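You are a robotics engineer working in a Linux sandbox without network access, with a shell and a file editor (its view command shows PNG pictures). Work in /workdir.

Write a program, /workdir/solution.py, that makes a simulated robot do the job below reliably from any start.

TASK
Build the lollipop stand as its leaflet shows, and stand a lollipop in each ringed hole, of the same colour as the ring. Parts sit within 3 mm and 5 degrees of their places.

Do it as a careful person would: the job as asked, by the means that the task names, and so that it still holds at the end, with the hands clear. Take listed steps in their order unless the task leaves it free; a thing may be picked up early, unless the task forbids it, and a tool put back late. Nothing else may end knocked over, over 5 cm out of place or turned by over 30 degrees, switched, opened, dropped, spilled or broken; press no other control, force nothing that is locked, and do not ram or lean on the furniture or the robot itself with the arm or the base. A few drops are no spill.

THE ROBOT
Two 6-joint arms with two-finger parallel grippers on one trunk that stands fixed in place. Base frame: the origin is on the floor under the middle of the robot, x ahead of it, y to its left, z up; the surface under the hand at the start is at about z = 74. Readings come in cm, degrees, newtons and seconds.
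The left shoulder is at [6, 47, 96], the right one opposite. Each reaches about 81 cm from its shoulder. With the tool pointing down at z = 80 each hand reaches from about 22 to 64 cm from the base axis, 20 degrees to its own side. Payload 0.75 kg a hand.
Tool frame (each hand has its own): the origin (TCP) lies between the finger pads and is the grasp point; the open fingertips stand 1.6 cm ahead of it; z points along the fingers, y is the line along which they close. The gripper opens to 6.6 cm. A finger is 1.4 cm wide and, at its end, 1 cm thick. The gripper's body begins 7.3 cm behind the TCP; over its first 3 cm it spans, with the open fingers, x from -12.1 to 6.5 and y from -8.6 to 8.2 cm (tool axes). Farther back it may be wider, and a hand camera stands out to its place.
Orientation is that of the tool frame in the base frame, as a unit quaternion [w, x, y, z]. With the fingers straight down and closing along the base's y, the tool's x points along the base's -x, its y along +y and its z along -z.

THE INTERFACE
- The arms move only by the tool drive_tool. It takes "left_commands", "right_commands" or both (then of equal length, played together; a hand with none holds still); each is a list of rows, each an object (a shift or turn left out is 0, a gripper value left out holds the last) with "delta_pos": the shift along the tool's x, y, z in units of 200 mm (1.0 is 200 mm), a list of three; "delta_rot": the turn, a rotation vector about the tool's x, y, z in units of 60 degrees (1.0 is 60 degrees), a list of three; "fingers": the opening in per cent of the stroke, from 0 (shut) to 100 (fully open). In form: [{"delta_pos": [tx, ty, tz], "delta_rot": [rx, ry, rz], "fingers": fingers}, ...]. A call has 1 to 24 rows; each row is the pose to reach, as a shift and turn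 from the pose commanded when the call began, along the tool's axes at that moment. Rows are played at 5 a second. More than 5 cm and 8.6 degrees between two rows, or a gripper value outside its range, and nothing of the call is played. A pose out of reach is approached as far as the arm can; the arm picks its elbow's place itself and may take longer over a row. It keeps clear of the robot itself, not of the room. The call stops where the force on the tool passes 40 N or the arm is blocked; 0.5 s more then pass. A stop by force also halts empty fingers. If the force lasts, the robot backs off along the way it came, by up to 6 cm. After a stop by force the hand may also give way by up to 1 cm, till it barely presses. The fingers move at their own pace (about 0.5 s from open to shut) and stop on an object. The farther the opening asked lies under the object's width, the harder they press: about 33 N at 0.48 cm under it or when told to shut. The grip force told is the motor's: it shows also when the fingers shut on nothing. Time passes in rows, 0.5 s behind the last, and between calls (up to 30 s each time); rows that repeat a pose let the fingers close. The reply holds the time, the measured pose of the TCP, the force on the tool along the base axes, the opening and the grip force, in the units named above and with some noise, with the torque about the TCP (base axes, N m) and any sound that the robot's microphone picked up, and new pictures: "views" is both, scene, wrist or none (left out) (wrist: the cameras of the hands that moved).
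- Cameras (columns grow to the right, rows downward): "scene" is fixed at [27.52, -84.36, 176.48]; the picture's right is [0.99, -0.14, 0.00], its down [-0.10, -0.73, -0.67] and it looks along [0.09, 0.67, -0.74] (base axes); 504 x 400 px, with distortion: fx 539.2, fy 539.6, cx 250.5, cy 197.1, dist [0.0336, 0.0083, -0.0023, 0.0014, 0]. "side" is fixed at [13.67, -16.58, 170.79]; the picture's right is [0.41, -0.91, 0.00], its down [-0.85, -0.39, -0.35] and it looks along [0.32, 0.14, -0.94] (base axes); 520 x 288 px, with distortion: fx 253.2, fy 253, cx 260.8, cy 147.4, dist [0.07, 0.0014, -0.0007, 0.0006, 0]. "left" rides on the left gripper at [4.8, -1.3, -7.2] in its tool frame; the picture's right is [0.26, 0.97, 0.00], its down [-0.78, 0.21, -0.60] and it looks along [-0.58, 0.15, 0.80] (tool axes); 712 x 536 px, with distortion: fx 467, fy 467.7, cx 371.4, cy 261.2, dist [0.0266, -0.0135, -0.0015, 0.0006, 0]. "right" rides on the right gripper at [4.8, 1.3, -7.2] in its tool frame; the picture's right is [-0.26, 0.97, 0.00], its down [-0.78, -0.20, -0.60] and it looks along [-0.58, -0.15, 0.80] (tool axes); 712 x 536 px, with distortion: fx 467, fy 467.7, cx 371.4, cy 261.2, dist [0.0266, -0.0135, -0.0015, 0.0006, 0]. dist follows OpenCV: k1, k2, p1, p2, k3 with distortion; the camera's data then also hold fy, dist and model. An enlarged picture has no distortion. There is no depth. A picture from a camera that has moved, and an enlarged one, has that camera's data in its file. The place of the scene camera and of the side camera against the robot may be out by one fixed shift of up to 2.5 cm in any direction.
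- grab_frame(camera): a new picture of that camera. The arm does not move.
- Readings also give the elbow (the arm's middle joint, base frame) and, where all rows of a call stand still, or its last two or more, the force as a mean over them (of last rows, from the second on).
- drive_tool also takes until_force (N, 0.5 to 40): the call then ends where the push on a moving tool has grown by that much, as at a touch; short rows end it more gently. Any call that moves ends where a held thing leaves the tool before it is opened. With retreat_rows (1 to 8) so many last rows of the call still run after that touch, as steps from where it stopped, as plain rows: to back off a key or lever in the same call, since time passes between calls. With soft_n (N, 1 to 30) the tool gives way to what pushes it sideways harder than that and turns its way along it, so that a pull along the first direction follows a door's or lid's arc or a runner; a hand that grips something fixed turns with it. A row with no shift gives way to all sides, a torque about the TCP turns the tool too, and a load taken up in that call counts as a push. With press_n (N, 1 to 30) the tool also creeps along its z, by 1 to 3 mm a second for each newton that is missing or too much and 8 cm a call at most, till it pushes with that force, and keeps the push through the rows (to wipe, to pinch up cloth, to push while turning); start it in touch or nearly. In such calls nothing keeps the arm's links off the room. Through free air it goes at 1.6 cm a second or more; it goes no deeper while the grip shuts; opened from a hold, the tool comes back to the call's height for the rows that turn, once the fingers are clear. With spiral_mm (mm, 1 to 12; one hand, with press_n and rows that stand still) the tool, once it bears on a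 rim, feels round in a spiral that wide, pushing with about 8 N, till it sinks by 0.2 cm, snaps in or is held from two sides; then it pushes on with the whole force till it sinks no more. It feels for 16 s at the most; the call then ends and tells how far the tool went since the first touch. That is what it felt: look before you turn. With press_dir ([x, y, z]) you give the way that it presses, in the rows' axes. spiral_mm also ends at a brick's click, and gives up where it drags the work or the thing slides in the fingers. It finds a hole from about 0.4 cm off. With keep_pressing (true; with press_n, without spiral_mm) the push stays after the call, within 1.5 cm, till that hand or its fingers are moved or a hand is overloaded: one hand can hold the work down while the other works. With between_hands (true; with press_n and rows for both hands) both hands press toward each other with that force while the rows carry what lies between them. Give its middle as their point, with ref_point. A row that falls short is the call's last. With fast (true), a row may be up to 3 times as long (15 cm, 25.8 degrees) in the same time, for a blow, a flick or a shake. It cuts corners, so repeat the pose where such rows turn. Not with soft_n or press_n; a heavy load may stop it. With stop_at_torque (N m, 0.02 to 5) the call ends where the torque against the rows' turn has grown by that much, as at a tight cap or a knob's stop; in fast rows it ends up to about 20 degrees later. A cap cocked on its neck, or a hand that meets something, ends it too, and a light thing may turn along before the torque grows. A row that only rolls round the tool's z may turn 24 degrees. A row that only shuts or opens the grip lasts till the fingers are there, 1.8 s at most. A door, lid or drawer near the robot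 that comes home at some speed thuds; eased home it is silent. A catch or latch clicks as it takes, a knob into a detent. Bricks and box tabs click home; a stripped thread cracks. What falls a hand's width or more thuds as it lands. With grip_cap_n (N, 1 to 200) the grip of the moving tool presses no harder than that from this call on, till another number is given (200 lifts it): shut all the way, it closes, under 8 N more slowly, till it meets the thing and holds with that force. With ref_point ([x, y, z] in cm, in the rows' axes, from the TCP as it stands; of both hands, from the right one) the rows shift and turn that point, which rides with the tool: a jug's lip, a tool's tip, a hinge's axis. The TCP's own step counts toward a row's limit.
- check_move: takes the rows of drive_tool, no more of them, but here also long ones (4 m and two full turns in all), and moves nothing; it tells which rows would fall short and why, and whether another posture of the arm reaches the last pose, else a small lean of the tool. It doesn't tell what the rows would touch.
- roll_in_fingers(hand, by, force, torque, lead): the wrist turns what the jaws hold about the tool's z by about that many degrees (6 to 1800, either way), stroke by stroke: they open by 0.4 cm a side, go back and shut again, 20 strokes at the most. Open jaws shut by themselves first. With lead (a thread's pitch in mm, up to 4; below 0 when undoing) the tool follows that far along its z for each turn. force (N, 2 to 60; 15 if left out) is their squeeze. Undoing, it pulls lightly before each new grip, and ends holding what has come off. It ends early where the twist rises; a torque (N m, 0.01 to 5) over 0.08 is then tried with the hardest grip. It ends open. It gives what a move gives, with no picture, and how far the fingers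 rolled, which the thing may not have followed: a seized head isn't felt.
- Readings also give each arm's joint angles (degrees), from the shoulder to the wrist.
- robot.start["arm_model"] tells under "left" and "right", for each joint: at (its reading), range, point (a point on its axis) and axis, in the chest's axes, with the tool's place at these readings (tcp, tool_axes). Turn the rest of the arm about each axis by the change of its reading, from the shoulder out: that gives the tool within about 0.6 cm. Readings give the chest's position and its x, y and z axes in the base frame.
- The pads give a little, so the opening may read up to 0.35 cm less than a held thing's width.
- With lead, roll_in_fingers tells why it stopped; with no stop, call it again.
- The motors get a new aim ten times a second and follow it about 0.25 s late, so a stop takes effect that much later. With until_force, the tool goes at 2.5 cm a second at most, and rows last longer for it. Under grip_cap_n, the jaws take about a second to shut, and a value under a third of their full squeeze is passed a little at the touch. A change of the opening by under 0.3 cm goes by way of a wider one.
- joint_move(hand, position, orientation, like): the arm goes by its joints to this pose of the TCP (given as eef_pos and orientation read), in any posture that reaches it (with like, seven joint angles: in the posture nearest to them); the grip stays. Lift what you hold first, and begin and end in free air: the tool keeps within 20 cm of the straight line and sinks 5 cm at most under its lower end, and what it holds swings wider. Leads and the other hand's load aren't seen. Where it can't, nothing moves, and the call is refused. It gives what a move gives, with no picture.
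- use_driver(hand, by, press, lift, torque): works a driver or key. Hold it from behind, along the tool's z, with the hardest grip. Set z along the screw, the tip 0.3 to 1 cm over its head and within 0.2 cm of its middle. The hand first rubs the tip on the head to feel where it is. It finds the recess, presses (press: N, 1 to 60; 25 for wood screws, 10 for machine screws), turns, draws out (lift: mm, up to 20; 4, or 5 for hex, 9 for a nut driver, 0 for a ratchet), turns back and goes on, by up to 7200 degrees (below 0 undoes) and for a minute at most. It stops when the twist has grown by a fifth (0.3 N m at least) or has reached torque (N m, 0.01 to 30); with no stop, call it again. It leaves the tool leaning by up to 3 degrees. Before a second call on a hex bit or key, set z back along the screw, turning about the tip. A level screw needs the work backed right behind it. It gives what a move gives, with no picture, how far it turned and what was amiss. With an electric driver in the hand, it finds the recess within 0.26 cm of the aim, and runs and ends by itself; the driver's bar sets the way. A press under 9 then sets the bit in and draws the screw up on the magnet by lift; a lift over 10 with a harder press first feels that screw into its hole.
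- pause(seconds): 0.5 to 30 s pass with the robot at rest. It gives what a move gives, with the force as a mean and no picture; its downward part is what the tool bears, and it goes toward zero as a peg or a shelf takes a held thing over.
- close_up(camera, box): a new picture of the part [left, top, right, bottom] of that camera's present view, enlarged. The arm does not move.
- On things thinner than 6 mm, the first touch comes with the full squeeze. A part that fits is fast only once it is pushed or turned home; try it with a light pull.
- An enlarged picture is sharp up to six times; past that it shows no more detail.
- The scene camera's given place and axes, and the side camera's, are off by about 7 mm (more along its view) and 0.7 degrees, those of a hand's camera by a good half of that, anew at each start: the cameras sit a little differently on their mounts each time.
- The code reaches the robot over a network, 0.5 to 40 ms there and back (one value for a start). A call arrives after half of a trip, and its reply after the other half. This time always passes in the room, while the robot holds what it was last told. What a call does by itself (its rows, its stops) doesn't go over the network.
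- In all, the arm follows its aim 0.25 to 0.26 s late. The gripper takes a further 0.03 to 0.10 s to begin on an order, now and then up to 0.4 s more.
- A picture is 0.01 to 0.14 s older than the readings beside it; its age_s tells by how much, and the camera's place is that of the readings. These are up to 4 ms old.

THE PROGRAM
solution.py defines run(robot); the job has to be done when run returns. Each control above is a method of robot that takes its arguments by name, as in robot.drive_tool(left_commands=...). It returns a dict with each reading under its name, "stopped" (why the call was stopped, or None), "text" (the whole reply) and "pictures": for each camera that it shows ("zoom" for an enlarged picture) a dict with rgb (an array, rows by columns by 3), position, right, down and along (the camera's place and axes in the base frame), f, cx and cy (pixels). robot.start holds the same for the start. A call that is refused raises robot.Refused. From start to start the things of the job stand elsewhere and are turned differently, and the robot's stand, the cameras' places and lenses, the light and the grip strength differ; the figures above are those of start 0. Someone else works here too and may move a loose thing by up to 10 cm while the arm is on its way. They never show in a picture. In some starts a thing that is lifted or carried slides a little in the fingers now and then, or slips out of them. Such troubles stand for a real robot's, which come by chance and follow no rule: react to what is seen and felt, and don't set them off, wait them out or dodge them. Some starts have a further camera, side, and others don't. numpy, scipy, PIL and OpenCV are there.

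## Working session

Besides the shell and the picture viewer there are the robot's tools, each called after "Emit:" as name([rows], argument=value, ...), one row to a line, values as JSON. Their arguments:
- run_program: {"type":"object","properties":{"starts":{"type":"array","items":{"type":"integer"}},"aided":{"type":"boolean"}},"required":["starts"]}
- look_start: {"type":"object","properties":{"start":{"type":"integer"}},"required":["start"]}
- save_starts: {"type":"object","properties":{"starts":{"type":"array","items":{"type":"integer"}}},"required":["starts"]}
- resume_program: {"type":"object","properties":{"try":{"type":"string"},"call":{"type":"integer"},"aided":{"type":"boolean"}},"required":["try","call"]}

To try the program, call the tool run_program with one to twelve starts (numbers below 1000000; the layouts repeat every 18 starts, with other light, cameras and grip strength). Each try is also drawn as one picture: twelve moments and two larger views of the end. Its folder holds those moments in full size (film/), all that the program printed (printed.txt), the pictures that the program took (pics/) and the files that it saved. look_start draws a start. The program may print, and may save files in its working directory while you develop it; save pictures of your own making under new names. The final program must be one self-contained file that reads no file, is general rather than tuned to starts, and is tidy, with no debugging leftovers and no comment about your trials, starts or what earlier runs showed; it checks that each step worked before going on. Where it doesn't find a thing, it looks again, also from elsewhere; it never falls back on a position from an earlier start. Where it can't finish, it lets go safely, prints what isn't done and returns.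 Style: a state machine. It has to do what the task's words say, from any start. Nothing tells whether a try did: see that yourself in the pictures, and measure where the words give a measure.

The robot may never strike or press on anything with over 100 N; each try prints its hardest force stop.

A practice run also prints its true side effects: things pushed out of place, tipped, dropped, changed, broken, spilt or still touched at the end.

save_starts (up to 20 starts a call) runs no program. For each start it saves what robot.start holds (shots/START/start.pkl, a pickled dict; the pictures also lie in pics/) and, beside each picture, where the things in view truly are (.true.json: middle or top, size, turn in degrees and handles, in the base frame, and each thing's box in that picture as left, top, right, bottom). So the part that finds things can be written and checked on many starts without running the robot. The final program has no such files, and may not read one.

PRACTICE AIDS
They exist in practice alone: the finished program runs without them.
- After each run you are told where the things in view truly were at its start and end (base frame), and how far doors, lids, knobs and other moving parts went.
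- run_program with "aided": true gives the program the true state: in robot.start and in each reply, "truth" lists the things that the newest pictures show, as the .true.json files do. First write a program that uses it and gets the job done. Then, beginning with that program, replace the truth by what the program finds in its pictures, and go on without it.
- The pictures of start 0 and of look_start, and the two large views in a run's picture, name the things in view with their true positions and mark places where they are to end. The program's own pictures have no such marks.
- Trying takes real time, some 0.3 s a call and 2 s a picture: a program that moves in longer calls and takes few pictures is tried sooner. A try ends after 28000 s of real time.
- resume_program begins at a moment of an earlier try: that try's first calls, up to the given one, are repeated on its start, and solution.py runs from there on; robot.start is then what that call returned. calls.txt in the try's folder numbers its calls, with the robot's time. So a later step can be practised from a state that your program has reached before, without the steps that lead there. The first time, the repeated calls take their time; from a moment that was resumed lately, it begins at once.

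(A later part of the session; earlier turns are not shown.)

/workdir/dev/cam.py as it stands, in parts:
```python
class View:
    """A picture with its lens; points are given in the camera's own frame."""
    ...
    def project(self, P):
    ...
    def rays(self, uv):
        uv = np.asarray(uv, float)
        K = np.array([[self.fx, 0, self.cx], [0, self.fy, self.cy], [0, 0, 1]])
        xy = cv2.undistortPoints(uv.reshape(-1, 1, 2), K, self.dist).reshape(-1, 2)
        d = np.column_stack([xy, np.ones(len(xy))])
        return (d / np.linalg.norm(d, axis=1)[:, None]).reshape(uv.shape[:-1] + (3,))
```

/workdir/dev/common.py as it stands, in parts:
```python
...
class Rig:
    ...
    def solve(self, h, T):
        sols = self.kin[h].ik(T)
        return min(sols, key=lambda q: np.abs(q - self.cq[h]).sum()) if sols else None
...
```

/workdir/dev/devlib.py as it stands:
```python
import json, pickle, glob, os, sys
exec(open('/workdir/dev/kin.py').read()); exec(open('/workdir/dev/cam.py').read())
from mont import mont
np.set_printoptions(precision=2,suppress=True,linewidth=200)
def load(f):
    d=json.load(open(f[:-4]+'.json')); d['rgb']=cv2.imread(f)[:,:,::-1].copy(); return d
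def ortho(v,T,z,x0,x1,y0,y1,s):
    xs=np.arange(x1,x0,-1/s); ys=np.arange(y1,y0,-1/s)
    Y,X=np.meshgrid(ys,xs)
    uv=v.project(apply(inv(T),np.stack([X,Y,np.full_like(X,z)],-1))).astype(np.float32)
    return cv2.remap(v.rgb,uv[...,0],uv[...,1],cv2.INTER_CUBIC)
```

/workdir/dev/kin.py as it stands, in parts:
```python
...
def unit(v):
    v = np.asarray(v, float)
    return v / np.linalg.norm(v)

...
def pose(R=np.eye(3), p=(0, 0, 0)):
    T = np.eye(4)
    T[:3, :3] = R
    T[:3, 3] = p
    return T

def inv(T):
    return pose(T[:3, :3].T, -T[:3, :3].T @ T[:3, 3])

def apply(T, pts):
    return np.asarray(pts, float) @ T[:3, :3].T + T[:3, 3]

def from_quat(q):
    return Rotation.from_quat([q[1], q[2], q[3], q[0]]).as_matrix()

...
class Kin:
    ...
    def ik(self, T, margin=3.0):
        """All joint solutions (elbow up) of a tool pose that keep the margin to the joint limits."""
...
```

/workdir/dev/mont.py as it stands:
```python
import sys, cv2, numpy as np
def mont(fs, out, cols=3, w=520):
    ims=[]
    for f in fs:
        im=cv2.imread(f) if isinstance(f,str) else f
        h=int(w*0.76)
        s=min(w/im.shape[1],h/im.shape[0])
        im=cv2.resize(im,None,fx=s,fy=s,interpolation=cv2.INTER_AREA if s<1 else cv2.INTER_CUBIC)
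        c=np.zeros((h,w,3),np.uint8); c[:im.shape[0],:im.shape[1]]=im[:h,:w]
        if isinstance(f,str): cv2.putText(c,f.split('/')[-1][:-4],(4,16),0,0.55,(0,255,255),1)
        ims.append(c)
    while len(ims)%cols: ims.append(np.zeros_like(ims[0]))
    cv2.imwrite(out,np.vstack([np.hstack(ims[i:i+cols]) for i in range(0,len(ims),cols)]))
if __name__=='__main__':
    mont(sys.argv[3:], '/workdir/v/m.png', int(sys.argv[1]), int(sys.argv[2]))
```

View /workdir/v/a.png

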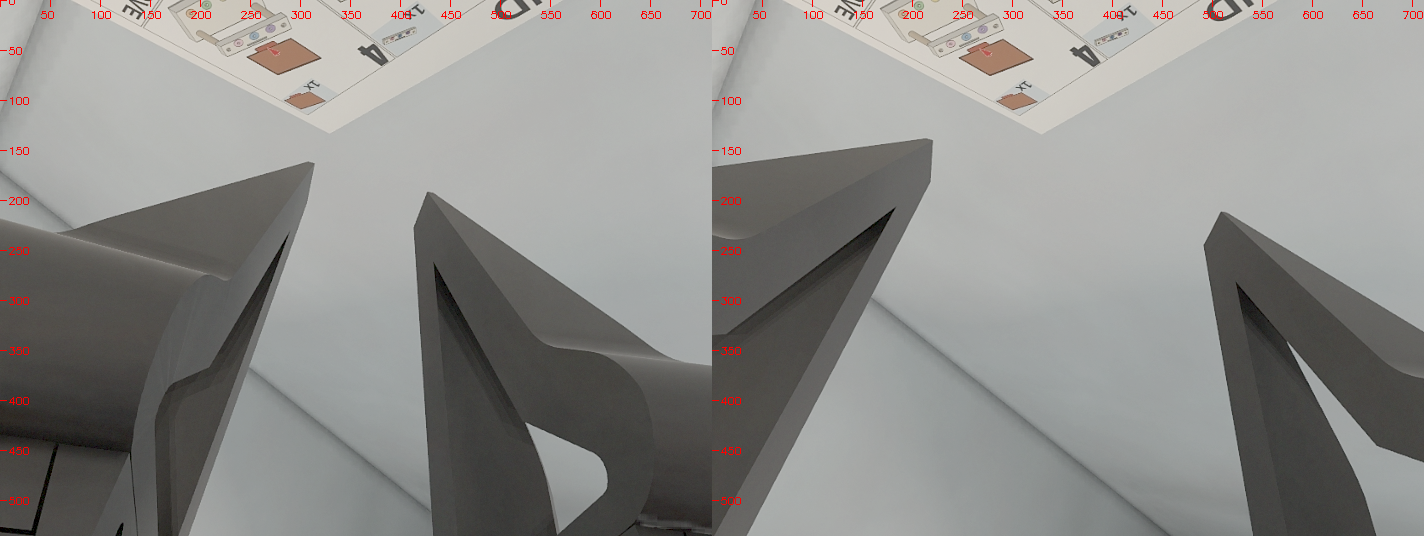

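View /workdir/v/b.png

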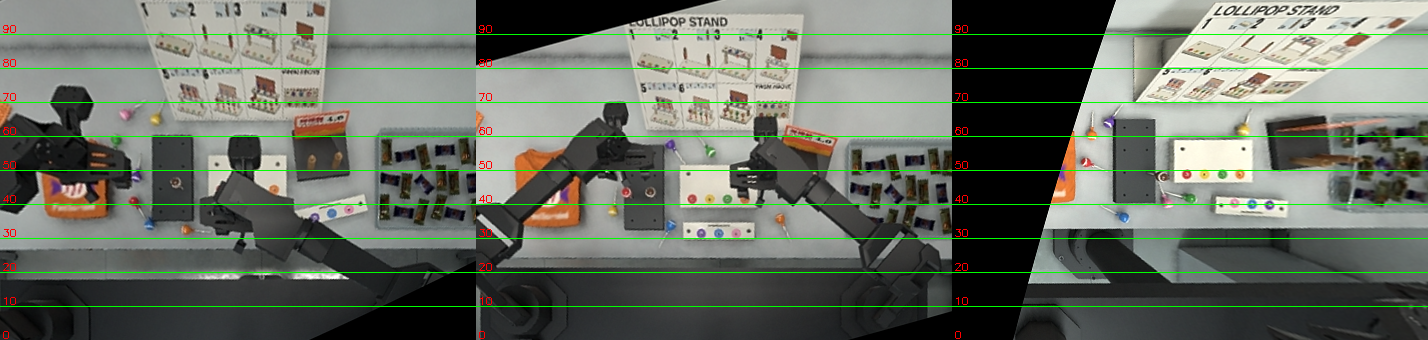

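```bash
cd /workdir/dev; cat > t9.py <<'EOF'
from devlib import *
from scipy.optimize import least_squares
log=pickle.load(open('../runs/007_start2/log.pkl','rb'))
r=[r for tag,h,c,r in log if tag=='fingers'][0]
v=View(r['pictures']['left']); M=pose(from_quat(r['left_orientation']),r['left_eef_pos']); X=inv(M)@v.told
print(X)
near={(-1,2.64):(313.5,163),(-1,6.61):(220.5,140),(-1,1.3):(342.5,170),(1,1.3):(399,185),(1,2.64):(427,191.5),(1,6.61):(508,211.5)}
far={(-1,2.64):(306,203),(-1,6.61):(217.5,183),(-1,1.3):(333,212),(1,1.3):(387,221),(1,2.64):(414,225),(1,6.61):(492,244)}
for D in (near,far):
    f=lambda x:np.concatenate([v.project(apply(inv(X),[x[0],x[1]+s*(g/2+x[3]),x[2]]))-uv for (s,g),uv in D.items()])
    res=least_squares(f,[0,0,1.6,0]); print(res.x,np.abs(res.fun).max())
# far edge of the inner face, outer silhouette edge, shoulder
def line(D,z):
    def f(x):
        out=[]
        for (s,g),(a,b) in D.items():
            p=v.rays(np.array([a,b],float)); n=unit(np.cross(p[0],p[1]))
            out.append(n@apply(inv(X),[x[0],y0+s*(g/2+x[1]),z]))
        return out
    r=least_squares(f,[0,0]); return r.x,np.abs(r.fun).max()
y0=res.x[1]
inner={(-1,2.64):((306,203),(187,535)),(-1,6.61):((217,183),(34,535)),(-1,1.3):((333,212),(233,535)),(1,1.3):((387,221),(395,535)),(1,2.64):((414,225),(431,535)),(1,6.61):((492,248),(541,535))}
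outer={(-1,2.64):((305,162),(106,218)),(-1,6.61):((205,139),(0,167)),(-1,1.3):((336,169),(168,228)),(1,1.3):((405,186),(578,314)),(1,2.64):((435,194),(608,315)),(1,6.61):((513,212),(711,332))}
for z in (1.6,-2,-4): print(z,line(inner,z),line(outer,z))
for s in range(6):
    S=pickle.load(open(f'../shots/{s}/start.pkl','rb'))
    for h in ('left','right'):
        v=View(S['pictures'][h]); M=pose(from_quat(S[h+'_orientation']),S[h+'_eef_pos']); X=inv(M)@v.told
        print(s,h,X[:3,3],X[:3,2].round(3),X[:3,0].round(3),v.fx,v.cx,v.cy,v.dist,v.w)
EOF
python3 t9.py
```

```text
[[ 0.26 -0.78 -0.57  4.8 ]
 [ 0.97  0.21  0.15 -1.28]
 [-0.   -0.59  0.8  -7.26]
 [ 0.    0.    0.    1.  ]]
[ 0.25 -0.08  2.23 -0.  ] 0.9654038223526697
[-0.72 -0.08  2.17 -0.01] 2.7460414971997977
1.6 (array([-0.93,  0.05]), np.float64(0.009765191769584498)) (array([0.35, 0.48]), np.float64(0.021840692238084495))
-2 (array([-2.33,  0.42]), np.float64(0.02652108316551091)) (array([1.03, 2.09]), np.float64(0.010019341021482978))
-4 (array([-3.1 ,  0.63]), np.float64(0.04030412277504387)) (array([1.41, 2.98]), np.float64(0.0063459444629581285))
0 left [ 4.85 -1.29 -7.26] [-0.58  0.15  0.8 ] [0.26 0.97 0.  ] 467.0 371.4 261.2 [ 0.03 -0.01 -0.    0.    0.  ] 712
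0 right [ 4.89  1.11 -7.19] [-0.58 -0.15  0.8 ] [-0.25  0.97 -0.  ] 467.0 371.4 261.2 [ 0.03 -0.01 -0.    0.    0.  ] 712
1 left [ 4.79 -1.32 -7.22] [-0.58  0.15  0.8 ] [ 0.26  0.97 -0.  ] 467.0 371.4 261.2 [ 0.03 -0.01 -0.    0.    0.  ] 712
1 right [ 4.66  1.26 -7.23] [-0.58 -0.15  0.8 ] [-0.26  0.97 -0.  ] 467.0 371.4 261.2 [ 0.03 -0.01 -0.    0.    0.  ] 712
2 left [ 4.86 -1.29 -7.25] [-0.58  0.15  0.8 ] [ 0.26  0.97 -0.  ] 467.0 371.4 261.2 [ 0.03 -0.01 -0.    0.    0.  ] 712
2 right [ 4.83  1.14 -7.24] [-0.58 -0.15  0.8 ] [-0.26  0.97 -0.  ] 467.0 371.4 261.2 [ 0.03 -0.01 -0.    0.    0.  ] 712
3 left [ 4.82 -1.24 -7.26] [-0.58  0.15  0.8 ] [ 0.26  0.97 -0.  ] 467.0 371.4 261.2 [ 0.03 -0.01 -0.    0.    0.  ] 712
3 right [ 4.94  1.42 -7.23] [-0.58 -0.15  0.8 ] [-0.26  0.97  0.  ] 467.0 371.4 261.2 [ 0.03 -0.01 -0.    0.    0.  ] 712
4 left [ 4.89 -1.28 -7.23] [-0.58  0.15  0.8 ] [0.26 0.97 0.  ] 467.0 371.4 261.2 [ 0.03 -0.01 -0.    0.    0.  ] 712
4 right [ 4.92  1.22 -7.21] [-0.58 -0.15  0.8 ] [-0.26  0.97  0.  ] 467.0 371.4 261.2 [ 0.03 -0.01 -0.    0.    0.  ] 712
5 left [ 4.89 -1.27 -7.23] [-0.58  0.15  0.8 ] [ 0.26  0.97 -0.  ] 467.0 371.4 261.2 [ 0.03 -0.01 -0.    0.    0.  ] 712
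5 right [ 4.97  1.25 -7.21] [-0.58 -0.15  0.8 ] [-0.26  0.97 -0.  ] 467.0 371.4 261.2 [ 0.03 -0.01 -0.    0.    0.  ] 712
```

```bash
cd /workdir/dev; cat > t10.py <<'EOF'
from devlib import *
def rq(r,h): return np.array(r[h+'_joint angles'])[[0,1,3,4,5,6]]
def tau(q):
    a=math.radians(q[1]+11.2); b=math.radians(q[1]+q[2]); 
    t=math.sin(b)*math.cos(math.radians(q[4]))+math.cos(b)*math.sin(math.radians(q[4]))*math.cos(math.radians(q[3]))
    el=4.0*math.sin(b)+.7*t
    return el+7*math.sin(a),el,t
for run,fmt in (('005_start3',1),('004_start0',0)):
  log=pickle.load(open(f'../runs/{run}/log.pkl','rb'))
  S=pickle.load(open(f'../shots/{run[-1]}/start.pkl','rb'))
  for h in ('left','right'):
    k=Kin(S['arm_model'][h],np.array([0,0,96.]))
    if fmt: L=[(c,rq(r,h),tag) for tag,hh,c,r in log if hh==h]
    else: L=[(min(k.ik(T),key=lambda q:np.abs(q-rq(r,h)).sum()),rq(r,h),'rand') for hh,T,r in log if hh==h]
    for j in range(6):
        A=[];y=[]
        for (c0,q0,t0),(c,q,t) in zip(L,L[1:]):
            if abs(c[j]-c0[j])>2.5 and t=='rand':
                s=np.sign(c[j]-c0[j]); T=tau(q); x={1:T[0]/8,2:T[1]/4,4:T[2]}.get(j,0)
                A.append([1,s,x,s*abs(x)] if j==1 and fmt else [1,s]); y.append(q[j]-c[j])
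        A=np.array(A);y=np.array(y); x=np.linalg.lstsq(A,y,rcond=None)[0]
        print(run,h,j,len(y),x,'rms %.2f'%np.std(A@x-y))
        if j==1 and fmt: print('   ',sorted([(round(float(a[2]),2),int(a[1]),round(float(b),2)) for a,b in zip(A,y)],key=lambda t:(t[1],t[0])))
EOF
python3 t10.py
```

```text
005_start3 left 0 19 [-0.03 -0.13] rms 0.12
005_start3 left 1 18 [-0.83 -0.1   1.06 -0.63] rms 0.16
    [(0.92, -1, 0.63), (0.96, -1, 1.12), (0.97, -1, 0.9), (0.99, -1, 0.97), (1.01, -1, 1.07), (1.06, -1, 0.99), (1.07, -1, 0.91), (1.09, -1, 1.26), (1.11, -1, 0.95), (1.13, -1, 1.29), (1.14, -1, 1.14), (1.17, -1, 1.29), (1.07, 1, -0.31), (1.11, 1, -0.66), (1.19, 1, -0.53), (1.2, 1, -0.15), (1.22, 1, -0.69), (1.23, 1, -0.21)]
005_start3 left 2 20 [ 0.32 -0.48] rms 0.29
005_start3 left 3 18 [-0.42 -0.13] rms 0.23
005_start3 left 4 18 [ 0.01 -0.1 ] rms 0.20
005_start3 left 5 19 [ 0.11 -0.3 ] rms 0.25
005_start3 right 0 17 [ 0.02 -0.23] rms 0.16
005_start3 right 1 17 [-1.18 -0.4   1.6  -0.22] rms 0.20
    [(0.62, -1, 0.18), (0.68, -1, 0.35), (0.78, -1, 0.91), (0.8, -1, 0.87), (0.8, -1, 0.55), (0.87, -1, 0.82), (0.88, -1, 0.75), (0.88, -1, 1.12), (0.92, -1, 0.73), (1.2, -1, 1.31), (0.87, 1, -0.43), (0.94, 1, -0.22), (0.99, 1, -0.08), (1.01, 1, -0.11), (1.15, 1, -0.46), (1.23, 1, 0.03), (1.25, 1, 0.5)]
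005_start3 right 2 19 [-0.01 -0.29] rms 0.36
005_start3 right 3 20 [ 0.   -0.05] rms 0.32
005_start3 right 4 18 [0.19 0.04] rms 0.26
005_start3 right 5 20 [-0.1  -0.44] rms 0.24
004_start0 left 0 7 [ 0.04 -0.15] rms 0.20
004_start0 left 1 7 [ 0.4  -0.51] rms 0.09
004_start0 left 2 7 [-0.13 -0.24] rms 0.11
004_start0 left 3 6 [-0.25 -0.01] rms 0.38
004_start0 left 4 5 [ 0.31 -0.05] rms 0.20
004_start0 left 5 7 [-0.02 -0.3 ] rms 0.39
004_start0 right 0 8 [-0.04 -0.17] rms 0.16
004_start0 right 1 9 [ 0.36 -0.46] rms 0.20
004_start0 right 2 8 [ 0.05 -0.26] rms 0.36
004_start0 right 3 8 [ 0.35 -0.12] rms 0.36
004_start0 right 4 10 [0.04 0.03] rms 0.25
004_start0 right 5 10 [-0.14 -0.15] rms 0.28
```

```bash
mkdir -p /workdir/src && cd /workdir/src && cat > a_geometry.py <<'EOF'
"""Builds the lollipop stand and stands a lollipop in each ringed hole.

Lengths are in cm, angles in degrees, and a pose is a 4 x 4 matrix.
"""
import itertools
import math
from dataclasses import dataclass, field

import cv2
import numpy as np
from scipy.optimize import least_squares
from scipy.spatial.transform import Rotation


# ---------------------------------------------------------------- geometry

UP = np.array([0.0, 0.0, 1.0])


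def unit(v):
    v = np.asarray(v, float)
    return v / max(np.linalg.norm(v), 1e-12)


def rot(vector):
    """Rotation matrix of a rotation vector in degrees."""
    return cv2.Rodrigues(np.radians(np.asarray(vector, float)))[0]


def rotvec(R):
    return np.degrees(Rotation.from_matrix(R).as_rotvec())


def ry(angle):
    c, s = math.cos(math.radians(angle)), math.sin(math.radians(angle))
    return np.array([[c, 0, s], [0, 1, 0], [-s, 0, c]])


def rz(angle):
    c, s = math.cos(math.radians(angle)), math.sin(math.radians(angle))
    return np.array([[c, -s, 0], [s, c, 0], [0, 0, 1]])


def pose(R=np.eye(3), p=(0, 0, 0)):
    T = np.eye(4)
    T[:3, :3] = R
    T[:3, 3] = p
    return T


def shift(x=0.0, y=0.0, z=0.0):
    return pose(p=(x, y, z))


def inv(T):
    return pose(T[:3, :3].T, -T[:3, :3].T @ T[:3, 3])


def apply(T, points):
    return np.asarray(points, float) @ T[:3, :3].T + T[:3, 3]


def from_twist(x):
    return pose(rot(x[:3]), x[3:6])


def to_twist(T):
    return np.r_[rotvec(T[:3, :3]), T[:3, 3]]


def angle_between(a, b):
    return math.degrees(math.acos(np.clip(unit(a) @ unit(b), -1, 1)))


def wrap(angle):
    return (angle + 180) % 360 - 180


def heading(v):
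    return math.degrees(math.atan2(v[1], v[0]))


def turn_onto(a, b):
    """The smallest rotation that takes direction a to direction b."""
    axis = np.cross(a, b)
    if np.linalg.norm(axis) < 1e-9:
        axis = np.cross(a, np.eye(3)[np.argmin(np.abs(a))])
    return rot(unit(axis) * angle_between(a, b))


def levelled(T):
    """The same pose with its z axis set upright."""
    return pose(turn_onto(T[:3, 2], UP) @ T[:3, :3], T[:3, 3])


def blend(A, B, t):
    R = A[:3, :3] @ rot(t * rotvec(A[:3, :3].T @ B[:3, :3]))
    return pose(R, A[:3, 3] + t * (B[:3, 3] - A[:3, 3]))


def tool_axes(azimuth, lean, roll=0.0):
    """Fingers leaning from straight down toward the azimuth; roll 0 has the camera underneath."""
    return rz(azimuth) @ ry(180 - lean) @ rz(roll)
EOF
cat > c_vision.py <<'EOF'


# ---------------------------------------------------------------- pictures

# hue, hue tolerance and least saturation of each colour
TINTS = {
    'red': (-2, 15, 0.36), 'orange': (25, 13, 0.40), 'yellow': (49, 14, 0.36),
    'green': (120, 40, 0.18), 'blue': (210, 24, 0.30), 'purple': (263, 26, 0.26),
    'pink': (-30, 19, 0.16), 'brown': (18, 16, 0.30), 'wood': (29, 16, 0.27), 'print': (22, 34, 0.42),
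}


def hue_saturation(rgb):
    a = rgb[..., 0] - (rgb[..., 1] + rgb[..., 2]) / 2
    b = (rgb[..., 1] - rgb[..., 2]) * 0.866
    return np.degrees(np.arctan2(b, a)), np.hypot(a, b) / (rgb.max(-1) + 12)


def likeness(hue, saturation, colour):
    """How much pixels look like a colour, from 0 to 1."""
    middle, tolerance, least = TINTS[colour]
    by_hue = np.clip(2.5 - 2 * np.abs(wrap(hue - middle)) / tolerance, 0, 1)
    return by_hue * np.clip(0.5 + 1.5 * (saturation / least - 1), 0, 1)


def white_balance(rgb):
    """Channel gains that turn the bright, nearly colourless parts of a picture grey."""
    pixels = np.asarray(rgb, np.float32)[::4, ::4].reshape(-1, 3)
    level = pixels.mean(1)
    pixels = pixels[(level > 0.6 * np.percentile(level, 90)) & (pixels.max(1) < 250)]
    gains = np.ones(3, np.float32)
    for limit in (0.3, 0.15, 0.1):
        grey = pixels[hue_saturation(pixels * gains)[1] < limit]
        if len(grey) > 50:
            gains = np.median(grey.mean(1, keepdims=True) / (grey + 1), axis=0).astype(np.float32)
    return gains / gains.mean()


def told_pose(picture):
    axes = np.column_stack([picture['right'], picture['down'], picture['along']])
    return pose(Rotation.from_matrix(axes).as_matrix(), picture['position'])


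def finger_corners(side, gap):
    """Corners of one finger's hull in the tool frame."""
    sections = ((1.6, 0.5, 0.0, 0.2), (-3.6, 2.5, 0.45, 2.45), (-4.8, 3.0, 0.0, 2.5))
    return np.array([(sx * half, side * (gap / 2 + y), z)
                     for z, half, *ys in sections for y in ys for sx in (-1, 1)])


class View:
    """A picture with its lens and the camera's pose; a hand's view also knows where its fingers are."""

    def __init__(self, picture, at, gains=None, mount=None, gap=None):
        gains = white_balance(picture['rgb']) if gains is None else gains
        self.rgb = cv2.GaussianBlur(np.asarray(picture['rgb'], np.float32) * gains, (0, 0), 0.7)
        self.height, self.width = self.rgb.shape[:2]
        self.focal = np.array([picture['f'], picture.get('fy', picture['f'])])
        self.centre = np.array([picture['cx'], picture['cy']])
        self.dist = np.asarray(picture.get('dist', np.zeros(5)), float)
        self.at, self.mount, self.gap = at, mount, gap
        self.clear = np.zeros((self.height, self.width), np.uint8)
        self.clear[3:-3, 3:-3] = 1
        if mount is not None:
            for side in (-1, 1):
                self.hide(self.pixels(apply(inv(mount), finger_corners(side, gap))), 4)

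    def hide(self, pixels, margin):
        hull = cv2.convexHull(np.round(pixels).astype(np.int32))
        cv2.fillConvexPoly(self.clear, hull, 0)
        cv2.polylines(self.clear, [hull], True, 0, 2 * margin)

    def pixels(self, points):
        """Projects points given in the camera's frame."""
        xy = np.clip(points[..., :2] / np.maximum(points[..., 2:], 0.2), -6, 6)
        x, y = xy[..., 0], xy[..., 1]
        k1, k2, p1, p2, k3 = self.dist
        r2 = np.minimum(x * x + y * y, 1.5)
        radial = 1 + r2 * (k1 + r2 * (k2 + r2 * k3))
        u = x * radial + 2 * p1 * x * y + p2 * (r2 + 2 * x * x)
        v = y * radial + 2 * p2 * x * y + p1 * (r2 + 2 * y * y)
        return np.stack([u, v], -1) * self.focal + self.centre

    def project(self, points):
        return self.pixels(apply(inv(self.at), points))

    def rays(self, pixels):
        K = np.array([[self.focal[0], 0, self.centre[0]], [0, self.focal[1], self.centre[1]], [0, 0, 1]])
        xy = cv2.undistortPoints(np.asarray(pixels, float).reshape(-1, 1, 2), K, self.dist).reshape(-1, 2)
        rays = np.column_stack([xy, np.ones(len(xy))]) @ self.at[:3, :3].T
        return (rays / np.linalg.norm(rays, axis=1, keepdims=True)).reshape(np.shape(pixels)[:-1] + (3,))

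    def on_level(self, pixels, z):
        """Where the pixels' rays meet the level plane at height z."""
        rays, eye = self.rays(pixels), self.at[:3, 3]
        return eye + rays * ((z - eye[2]) / np.minimum(rays[..., 2:], -0.02))

    def sample(self, pixels):
        """Colours at the pixels, and whether each is in plain view."""
        shape = pixels.shape[:-1]
        grid = pixels.reshape(shape[0], -1, 2).astype(np.float32)
        colours = cv2.remap(self.rgb, grid, None, cv2.INTER_LINEAR, borderMode=cv2.BORDER_REPLICATE)
        seen = cv2.remap(self.clear, grid, None, cv2.INTER_NEAREST)
        return colours.reshape(shape + (3,)), seen.reshape(shape) > 0

    def mask(self, colour):
        if not hasattr(self, 'tint'):
            self.tint = hue_saturation(self.rgb)
        return ((likeness(*self.tint, colour) > 0.5) & (self.clear > 0)).astype(np.uint8)


# ---------------------------------------------------------------- fitting outlines to pictures

@dataclass
class Edge:
    """Points along a part of a thing's outline; the cue tells how its inner side looks."""
    name: str
    cue: str
    points: np.ndarray
    along: np.ndarray
    outward: np.ndarray
    weight: float = 1.0


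def line_edge(name, cue, a, b, outward, count, weight=1.0):
    a, b = np.asarray(a, float), np.asarray(b, float)
    points = a + (np.arange(count)[:, None] + 0.5) / count * (b - a)
    return Edge(name, cue, points, np.tile(unit(b - a), (count, 1)), np.tile(outward, (count, 1)), weight)


def arc_edge(name, cue, centre, radius, count, axes=np.eye(3), span=(0, 360), sense=1, weight=1.0):
    angles = np.radians(span[0] + (np.arange(count)[:, None] + 0.5) / count * (span[1] - span[0]))
    radial = np.cos(angles) * axes[:, 0] + np.sin(angles) * axes[:, 1]
    return Edge(name, cue, centre + radius * radial, np.cross(axes[:, 2], radial), sense * radial, weight)


def insideness(colours, cue):
    if cue in TINTS:
        return likeness(*hue_saturation(colours), cue)
    if cue == 'white':
        return 2.5 * np.log(colours.min(-1) + 25)
    return (4 if cue == 'light' else -3) * np.log(colours.mean(-1) + 25)


def seek_edge(view, T, edge, reach):
    """Looks for an edge across its projection: pixels found, their normals, and which were seen and found."""
    points = apply(T, edge.points)
    pixels = view.pixels(points)
    along = view.pixels(points + 0.01 * edge.along @ T[:3, :3].T) - pixels
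    outward = view.pixels(points + 0.01 * edge.outward @ T[:3, :3].T) - pixels
    normals = along[:, ::-1] * [1, -1] / (np.linalg.norm(along, axis=1, keepdims=True) + 1e-9)
    normals *= np.where(np.sum(normals * outward, 1) < 0, -1, 1)[:, None]
    steps = np.arange(-round(2 * reach) - 6, round(2 * reach) + 7) / 2
    colours, clear = view.sample(pixels[:, None] + steps[:, None] * normals[:, None])
    inside = insideness(colours, edge.cue)
    offsets = steps[6:-6]
    drop = np.minimum(inside[:, 3:-9] - inside[:, 9:-3], 1) * (clear[:, 3:-9] & clear[:, 9:-3])
    best = np.argmax(drop * (1 - 0.4 * (offsets / reach) ** 2), 1)
    rows = np.arange(len(best))
    contrast = np.linalg.norm(colours[:, 2:] - colours[:, :-2], axis=2)
    near = best[:, None] + 5 + np.arange(-3, 4)
    peak = near[rows, np.argmax(contrast[rows[:, None], near], 1)]
    a, b, c = (contrast[rows, peak + k] for k in (-1, 0, 1))
    offset = steps[peak + 1] + 0.5 * np.clip(0.5 * (a - c) / np.minimum(a - 2 * b + c, -1e-6), -1, 1)
    seen = clear[:, len(steps) // 2] & (points[:, 2] > 1)
    return pixels + offset[:, None] * normals, normals, seen, seen & (drop[rows, best] > 0.22)


@dataclass
class Fit:
    """A fitted pose, its information matrix and, for each named edge, the points in all, seen and matched."""
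    pose: np.ndarray
    information: np.ndarray
    counts: dict

    def total(self, names):
        rows = [row for name, row in self.counts.items() if not names or name in names]
        return np.sum(rows, axis=0) if rows else np.zeros(3)

    def matched(self, *names):
        return int(self.total(names)[2])

    def share(self, *names):
        _, seen, matched = self.total(names)
        return matched / max(seen, 1)


def fit_outline(outline, views, guess, turn, move, reaches, slack=1.2):
    """Moves a thing from a guessed pose, by about `turn` and `move` in its own axes, onto its edges in the views.

    outline(eye) lists its edges as seen from a point; reaches are the search widths in pixels, round by round.
    """
    prior = np.diag(1 / np.r_[np.broadcast_to(turn, 3), np.broadcast_to(move, 3)].astype(float) ** 2)
    T, information, counts = guess, prior, {}
    for reach in reaches:
        finds = []
        for view in views:
            local = inv(view.at) @ T
            for edge in outline(inv(local)[:3, 3]):
                pixels, normals, seen, found = seek_edge(view, local, edge, reach)
                finds.append((view, edge, edge.points[found], pixels[found], normals[found], seen.sum()))
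        scale = max(0.5 * slack, reach / 4)
        for _ in range(4):
            information, counts = prior.copy(), {}
            pull = -prior @ to_twist(inv(guess) @ T)
            for view, edge, points, pixels, normals, seen in finds:
                local = inv(view.at) @ T
                P = apply(local, points)
                miss = np.sum((view.pixels(P) - pixels) * normals, 1)
                n = normals * view.focal / P[:, 2:]
                n = np.column_stack([n, -np.sum(n * P[:, :2], 1) / P[:, 2]]) @ local[:3, :3]
                J = np.column_stack([np.radians(np.cross(points, n)), n])
                weights = edge.weight / (scale ** 2 + miss ** 2) / 4
                information += J.T @ (J * weights[:, None])
                pull -= J.T @ (weights * miss)
                row = np.array([len(edge.points), seen, np.sum(np.abs(miss) < slack)])
                counts[edge.name] = counts.get(edge.name, 0) + row
            T = T @ from_twist(np.linalg.solve(information, pull))
    return Fit(T, information, counts)
EOF
cat > d_models.py <<'EOF'


# ---------------------------------------------------------------- the parts

@dataclass(frozen=True, eq=False)
class Board:
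    """A drilled board; its frame lies in the middle of the top, x toward the back, y to the left."""
    size: tuple
    rings: dict
    holes: tuple
    slot: tuple = None


BASE = Board((12.0, 22.0, 2.6),
             {'red': (-3.6, 7.5), 'yellow': (-3.6, 2.5), 'green': (-3.6, -2.5), 'orange': (-3.6, -7.5)},
             ((3.6, 8.6), (3.6, -8.6)))
SHELF = Board((4.8, 20.4, 1.8),
              {'purple': (-0.7, 4.4), 'blue': (-0.7, 0.0), 'pink': (-0.7, -4.4)},
              ((0.0, 8.6), (0.0, -8.6)), (1.45, 0.2, 2.6))
RING_RADIUS = 1.35


def board_outline(board, only_rings=False):
    edges = [arc_edge(colour, colour, np.r_[xy, 0], RING_RADIUS, 36) for colour, xy in board.rings.items()]
    if not only_rings:
        x, y = board.size[0] / 2, board.size[1] / 2
        for s in (-1, 1):
            edges.append(line_edge('rim', 'light', (s * x, -y, 0), (s * x, y, 0), (s, 0, 0), 40))
            edges.append(line_edge('rim', 'light', (-x, s * y, 0), (x, s * y, 0), (0, s, 0), round(4 * x)))
    return lambda eye: edges


def finger_outline(gap):
    edges = []
    for s in (-1, 1):
        def at(x, y, z):
            return x, s * (gap / 2 + y), z
        edges += [line_edge('tip', 'dark', at(-0.4, 0, 1.6), at(0.4, 0, 1.6), (0, -s, 0.2), 12),
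                  line_edge('inner', 'dark', at(-0.6, 0.03, 1.3), at(-1.67, 0.31, -1.5), (-1, -s, 0), 20),
                  line_edge('outer', 'dark', at(0.54, 0.32, 1.3), at(1.06, 1.59, -1.5), (0.5, s, 0.5), 20)]
    return lambda eye: edges
EOF
cd ../dev; cat > devlib.py <<'EOF'
import json, pickle, glob, os, sys, time
for _f in sorted(glob.glob('/workdir/src/*.py')):
    exec(compile(open(_f).read(), _f, 'exec'))
from mont import mont
np.set_printoptions(precision=2,suppress=True,linewidth=200)
def load(f):
    d=json.load(open(f[:-4]+'.json')); d['rgb']=cv2.imread(f)[:,:,::-1].copy(); return d
def rpose(r,h):
    w,x,y,z=r[h+'_orientation']
    return pose(Rotation.from_quat([x,y,z,w]).as_matrix(),r[h+'_eef_pos'])
def bgr(v): return np.clip(v.rgb,0,255).astype(np.uint8)[:,:,::-1].copy()
def ortho(v,T,x0,x1,y0,y1,s,z=0):
    xs=np.arange(x1,x0,-1/s); ys=np.arange(y1,y0,-1/s)
    Y,X=np.meshgrid(ys,xs)
    uv=v.project(apply(T,np.stack([X,Y,np.full_like(X,z)],-1))).astype(np.float32)
    return cv2.remap(bgr(v),uv[...,0],uv[...,1],cv2.INTER_CUBIC)
def draw(v,outline,T,im=None,reach=2,scale=1):
    im=cv2.resize(bgr(v),None,fx=scale,fy=scale,interpolation=cv2.INTER_CUBIC) if im is None else im
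    L=inv(v.at)@T
    for e in outline(inv(L)[:3,3]):
        px,n,seen,found=seek_edge(v,L,e,reach); uv=v.pixels(apply(L,e.points))
        for p,o,s,f in zip(uv,px,seen,found):
            c=(0,255,0) if f and np.linalg.norm(p-o)<1.2 else (0,0,255) if s else (255,0,0)
            if np.abs(p).max()<3000: cv2.circle(im,tuple(np.round(((p+.5)*scale-.5)*8).astype(int)),8,c,-1,cv2.LINE_AA,3)
    return im
def last_run(): return sorted(glob.glob('/workdir/runs/*'))[-1]
def shot(s): return pickle.load(open(f'/workdir/shots/{s}/start.pkl','rb'))
def truth(s):
    T={}
    for f in glob.glob(f'/workdir/shots/{s}/pics/*.true.json'):
        for t in json.load(open(f))['things']: T[(t['name'],tuple(t['centre']))]=t
    return list(T.values())
EOF
cat > t11.py <<'EOF'
from devlib import *
ims=[];E={'left':[],'right':[]}
for s in range(18):
    S=shot(s)
    for h in ('left','right'):
        p=S['pictures'][h]; X=inv(rpose(S,h))@told_pose(p)
        v=View(p,X); o=finger_outline(S[h+'_finger_gap'])
        f=fit_outline(o,[v],np.eye(4),0.4,0.5,(40,30,20,10,5,3,2))
        E[h].append(np.r_[to_twist(f.pose),f.share(),(inv(f.pose)@X)[:3,3]])
        if s<3: ims.append(draw(v,o,f.pose))
for h in E:
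    e=np.array(E[h]); print(h,np.median(e,0),e.std(0)); print(e[:,6]); print(e[:8,3:])
mont(ims,'../v/m.png',3,520)
EOF
python3 t11.py
```

```text
left [ 0.03 -0.49  0.08  0.46 -0.02 -0.03  0.99  4.3  -1.26 -7.25] [0.17 0.19 0.28 0.29 0.22 0.34 0.07 0.3  0.21 0.32]
[1.   0.97 1.   0.98 1.   1.   1.   0.69 0.98 0.99 0.98 0.99 1.   0.97 1.   0.98 1.   0.99]
[[ 0.66  0.21  0.22  1.    4.11 -1.49 -7.53]
 [ 0.5   0.09  0.3   0.97  4.19 -1.39 -7.57]
 [-0.19 -0.06  0.65  1.    5.03 -1.24 -7.91]
 [ 0.55 -0.18 -0.14  0.98  4.19 -1.07 -7.16]
 [ 0.95 -0.18 -0.03  1.    3.84 -1.07 -7.25]
 [ 0.24  0.19 -0.14  1.    4.59 -1.49 -7.13]
 [-0.02 -0.22  0.29  1.    4.8  -1.1  -7.56]
 [ 0.48 -0.04  0.2   0.69  4.29 -1.26 -7.44]]
right [-0.14 -0.41  0.05  0.32  0.04 -0.04  0.95  4.4   1.22 -7.19] [0.18 0.18 0.31 0.37 0.28 0.33 0.21 0.36 0.3  0.33]
[0.24 0.94 0.94 0.98 0.98 0.98 0.87 0.9  0.75 0.99 0.97 0.97 0.76 0.98 0.41 0.99 0.92 0.95]
[[-0.08  0.11 -0.06  0.24  4.96  0.98 -7.14]
 [ 0.48  0.06 -0.34  0.94  4.13  1.19 -6.93]
 [ 0.03 -0.18 -0.12  0.94  4.72  1.35 -7.16]
 [ 0.67  0.24  0.48  0.98  4.25  1.18 -7.72]
 [ 0.8   0.05 -0.43  0.98  4.09  1.2  -6.8 ]
 [ 0.86  0.01 -0.58  0.98  4.06  1.25 -6.66]
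 [ 0.41  0.06  0.01  0.87  4.29  1.12 -7.29]
 [-0.24 -0.61  0.63  0.9   4.91  1.81 -7.86]]
```

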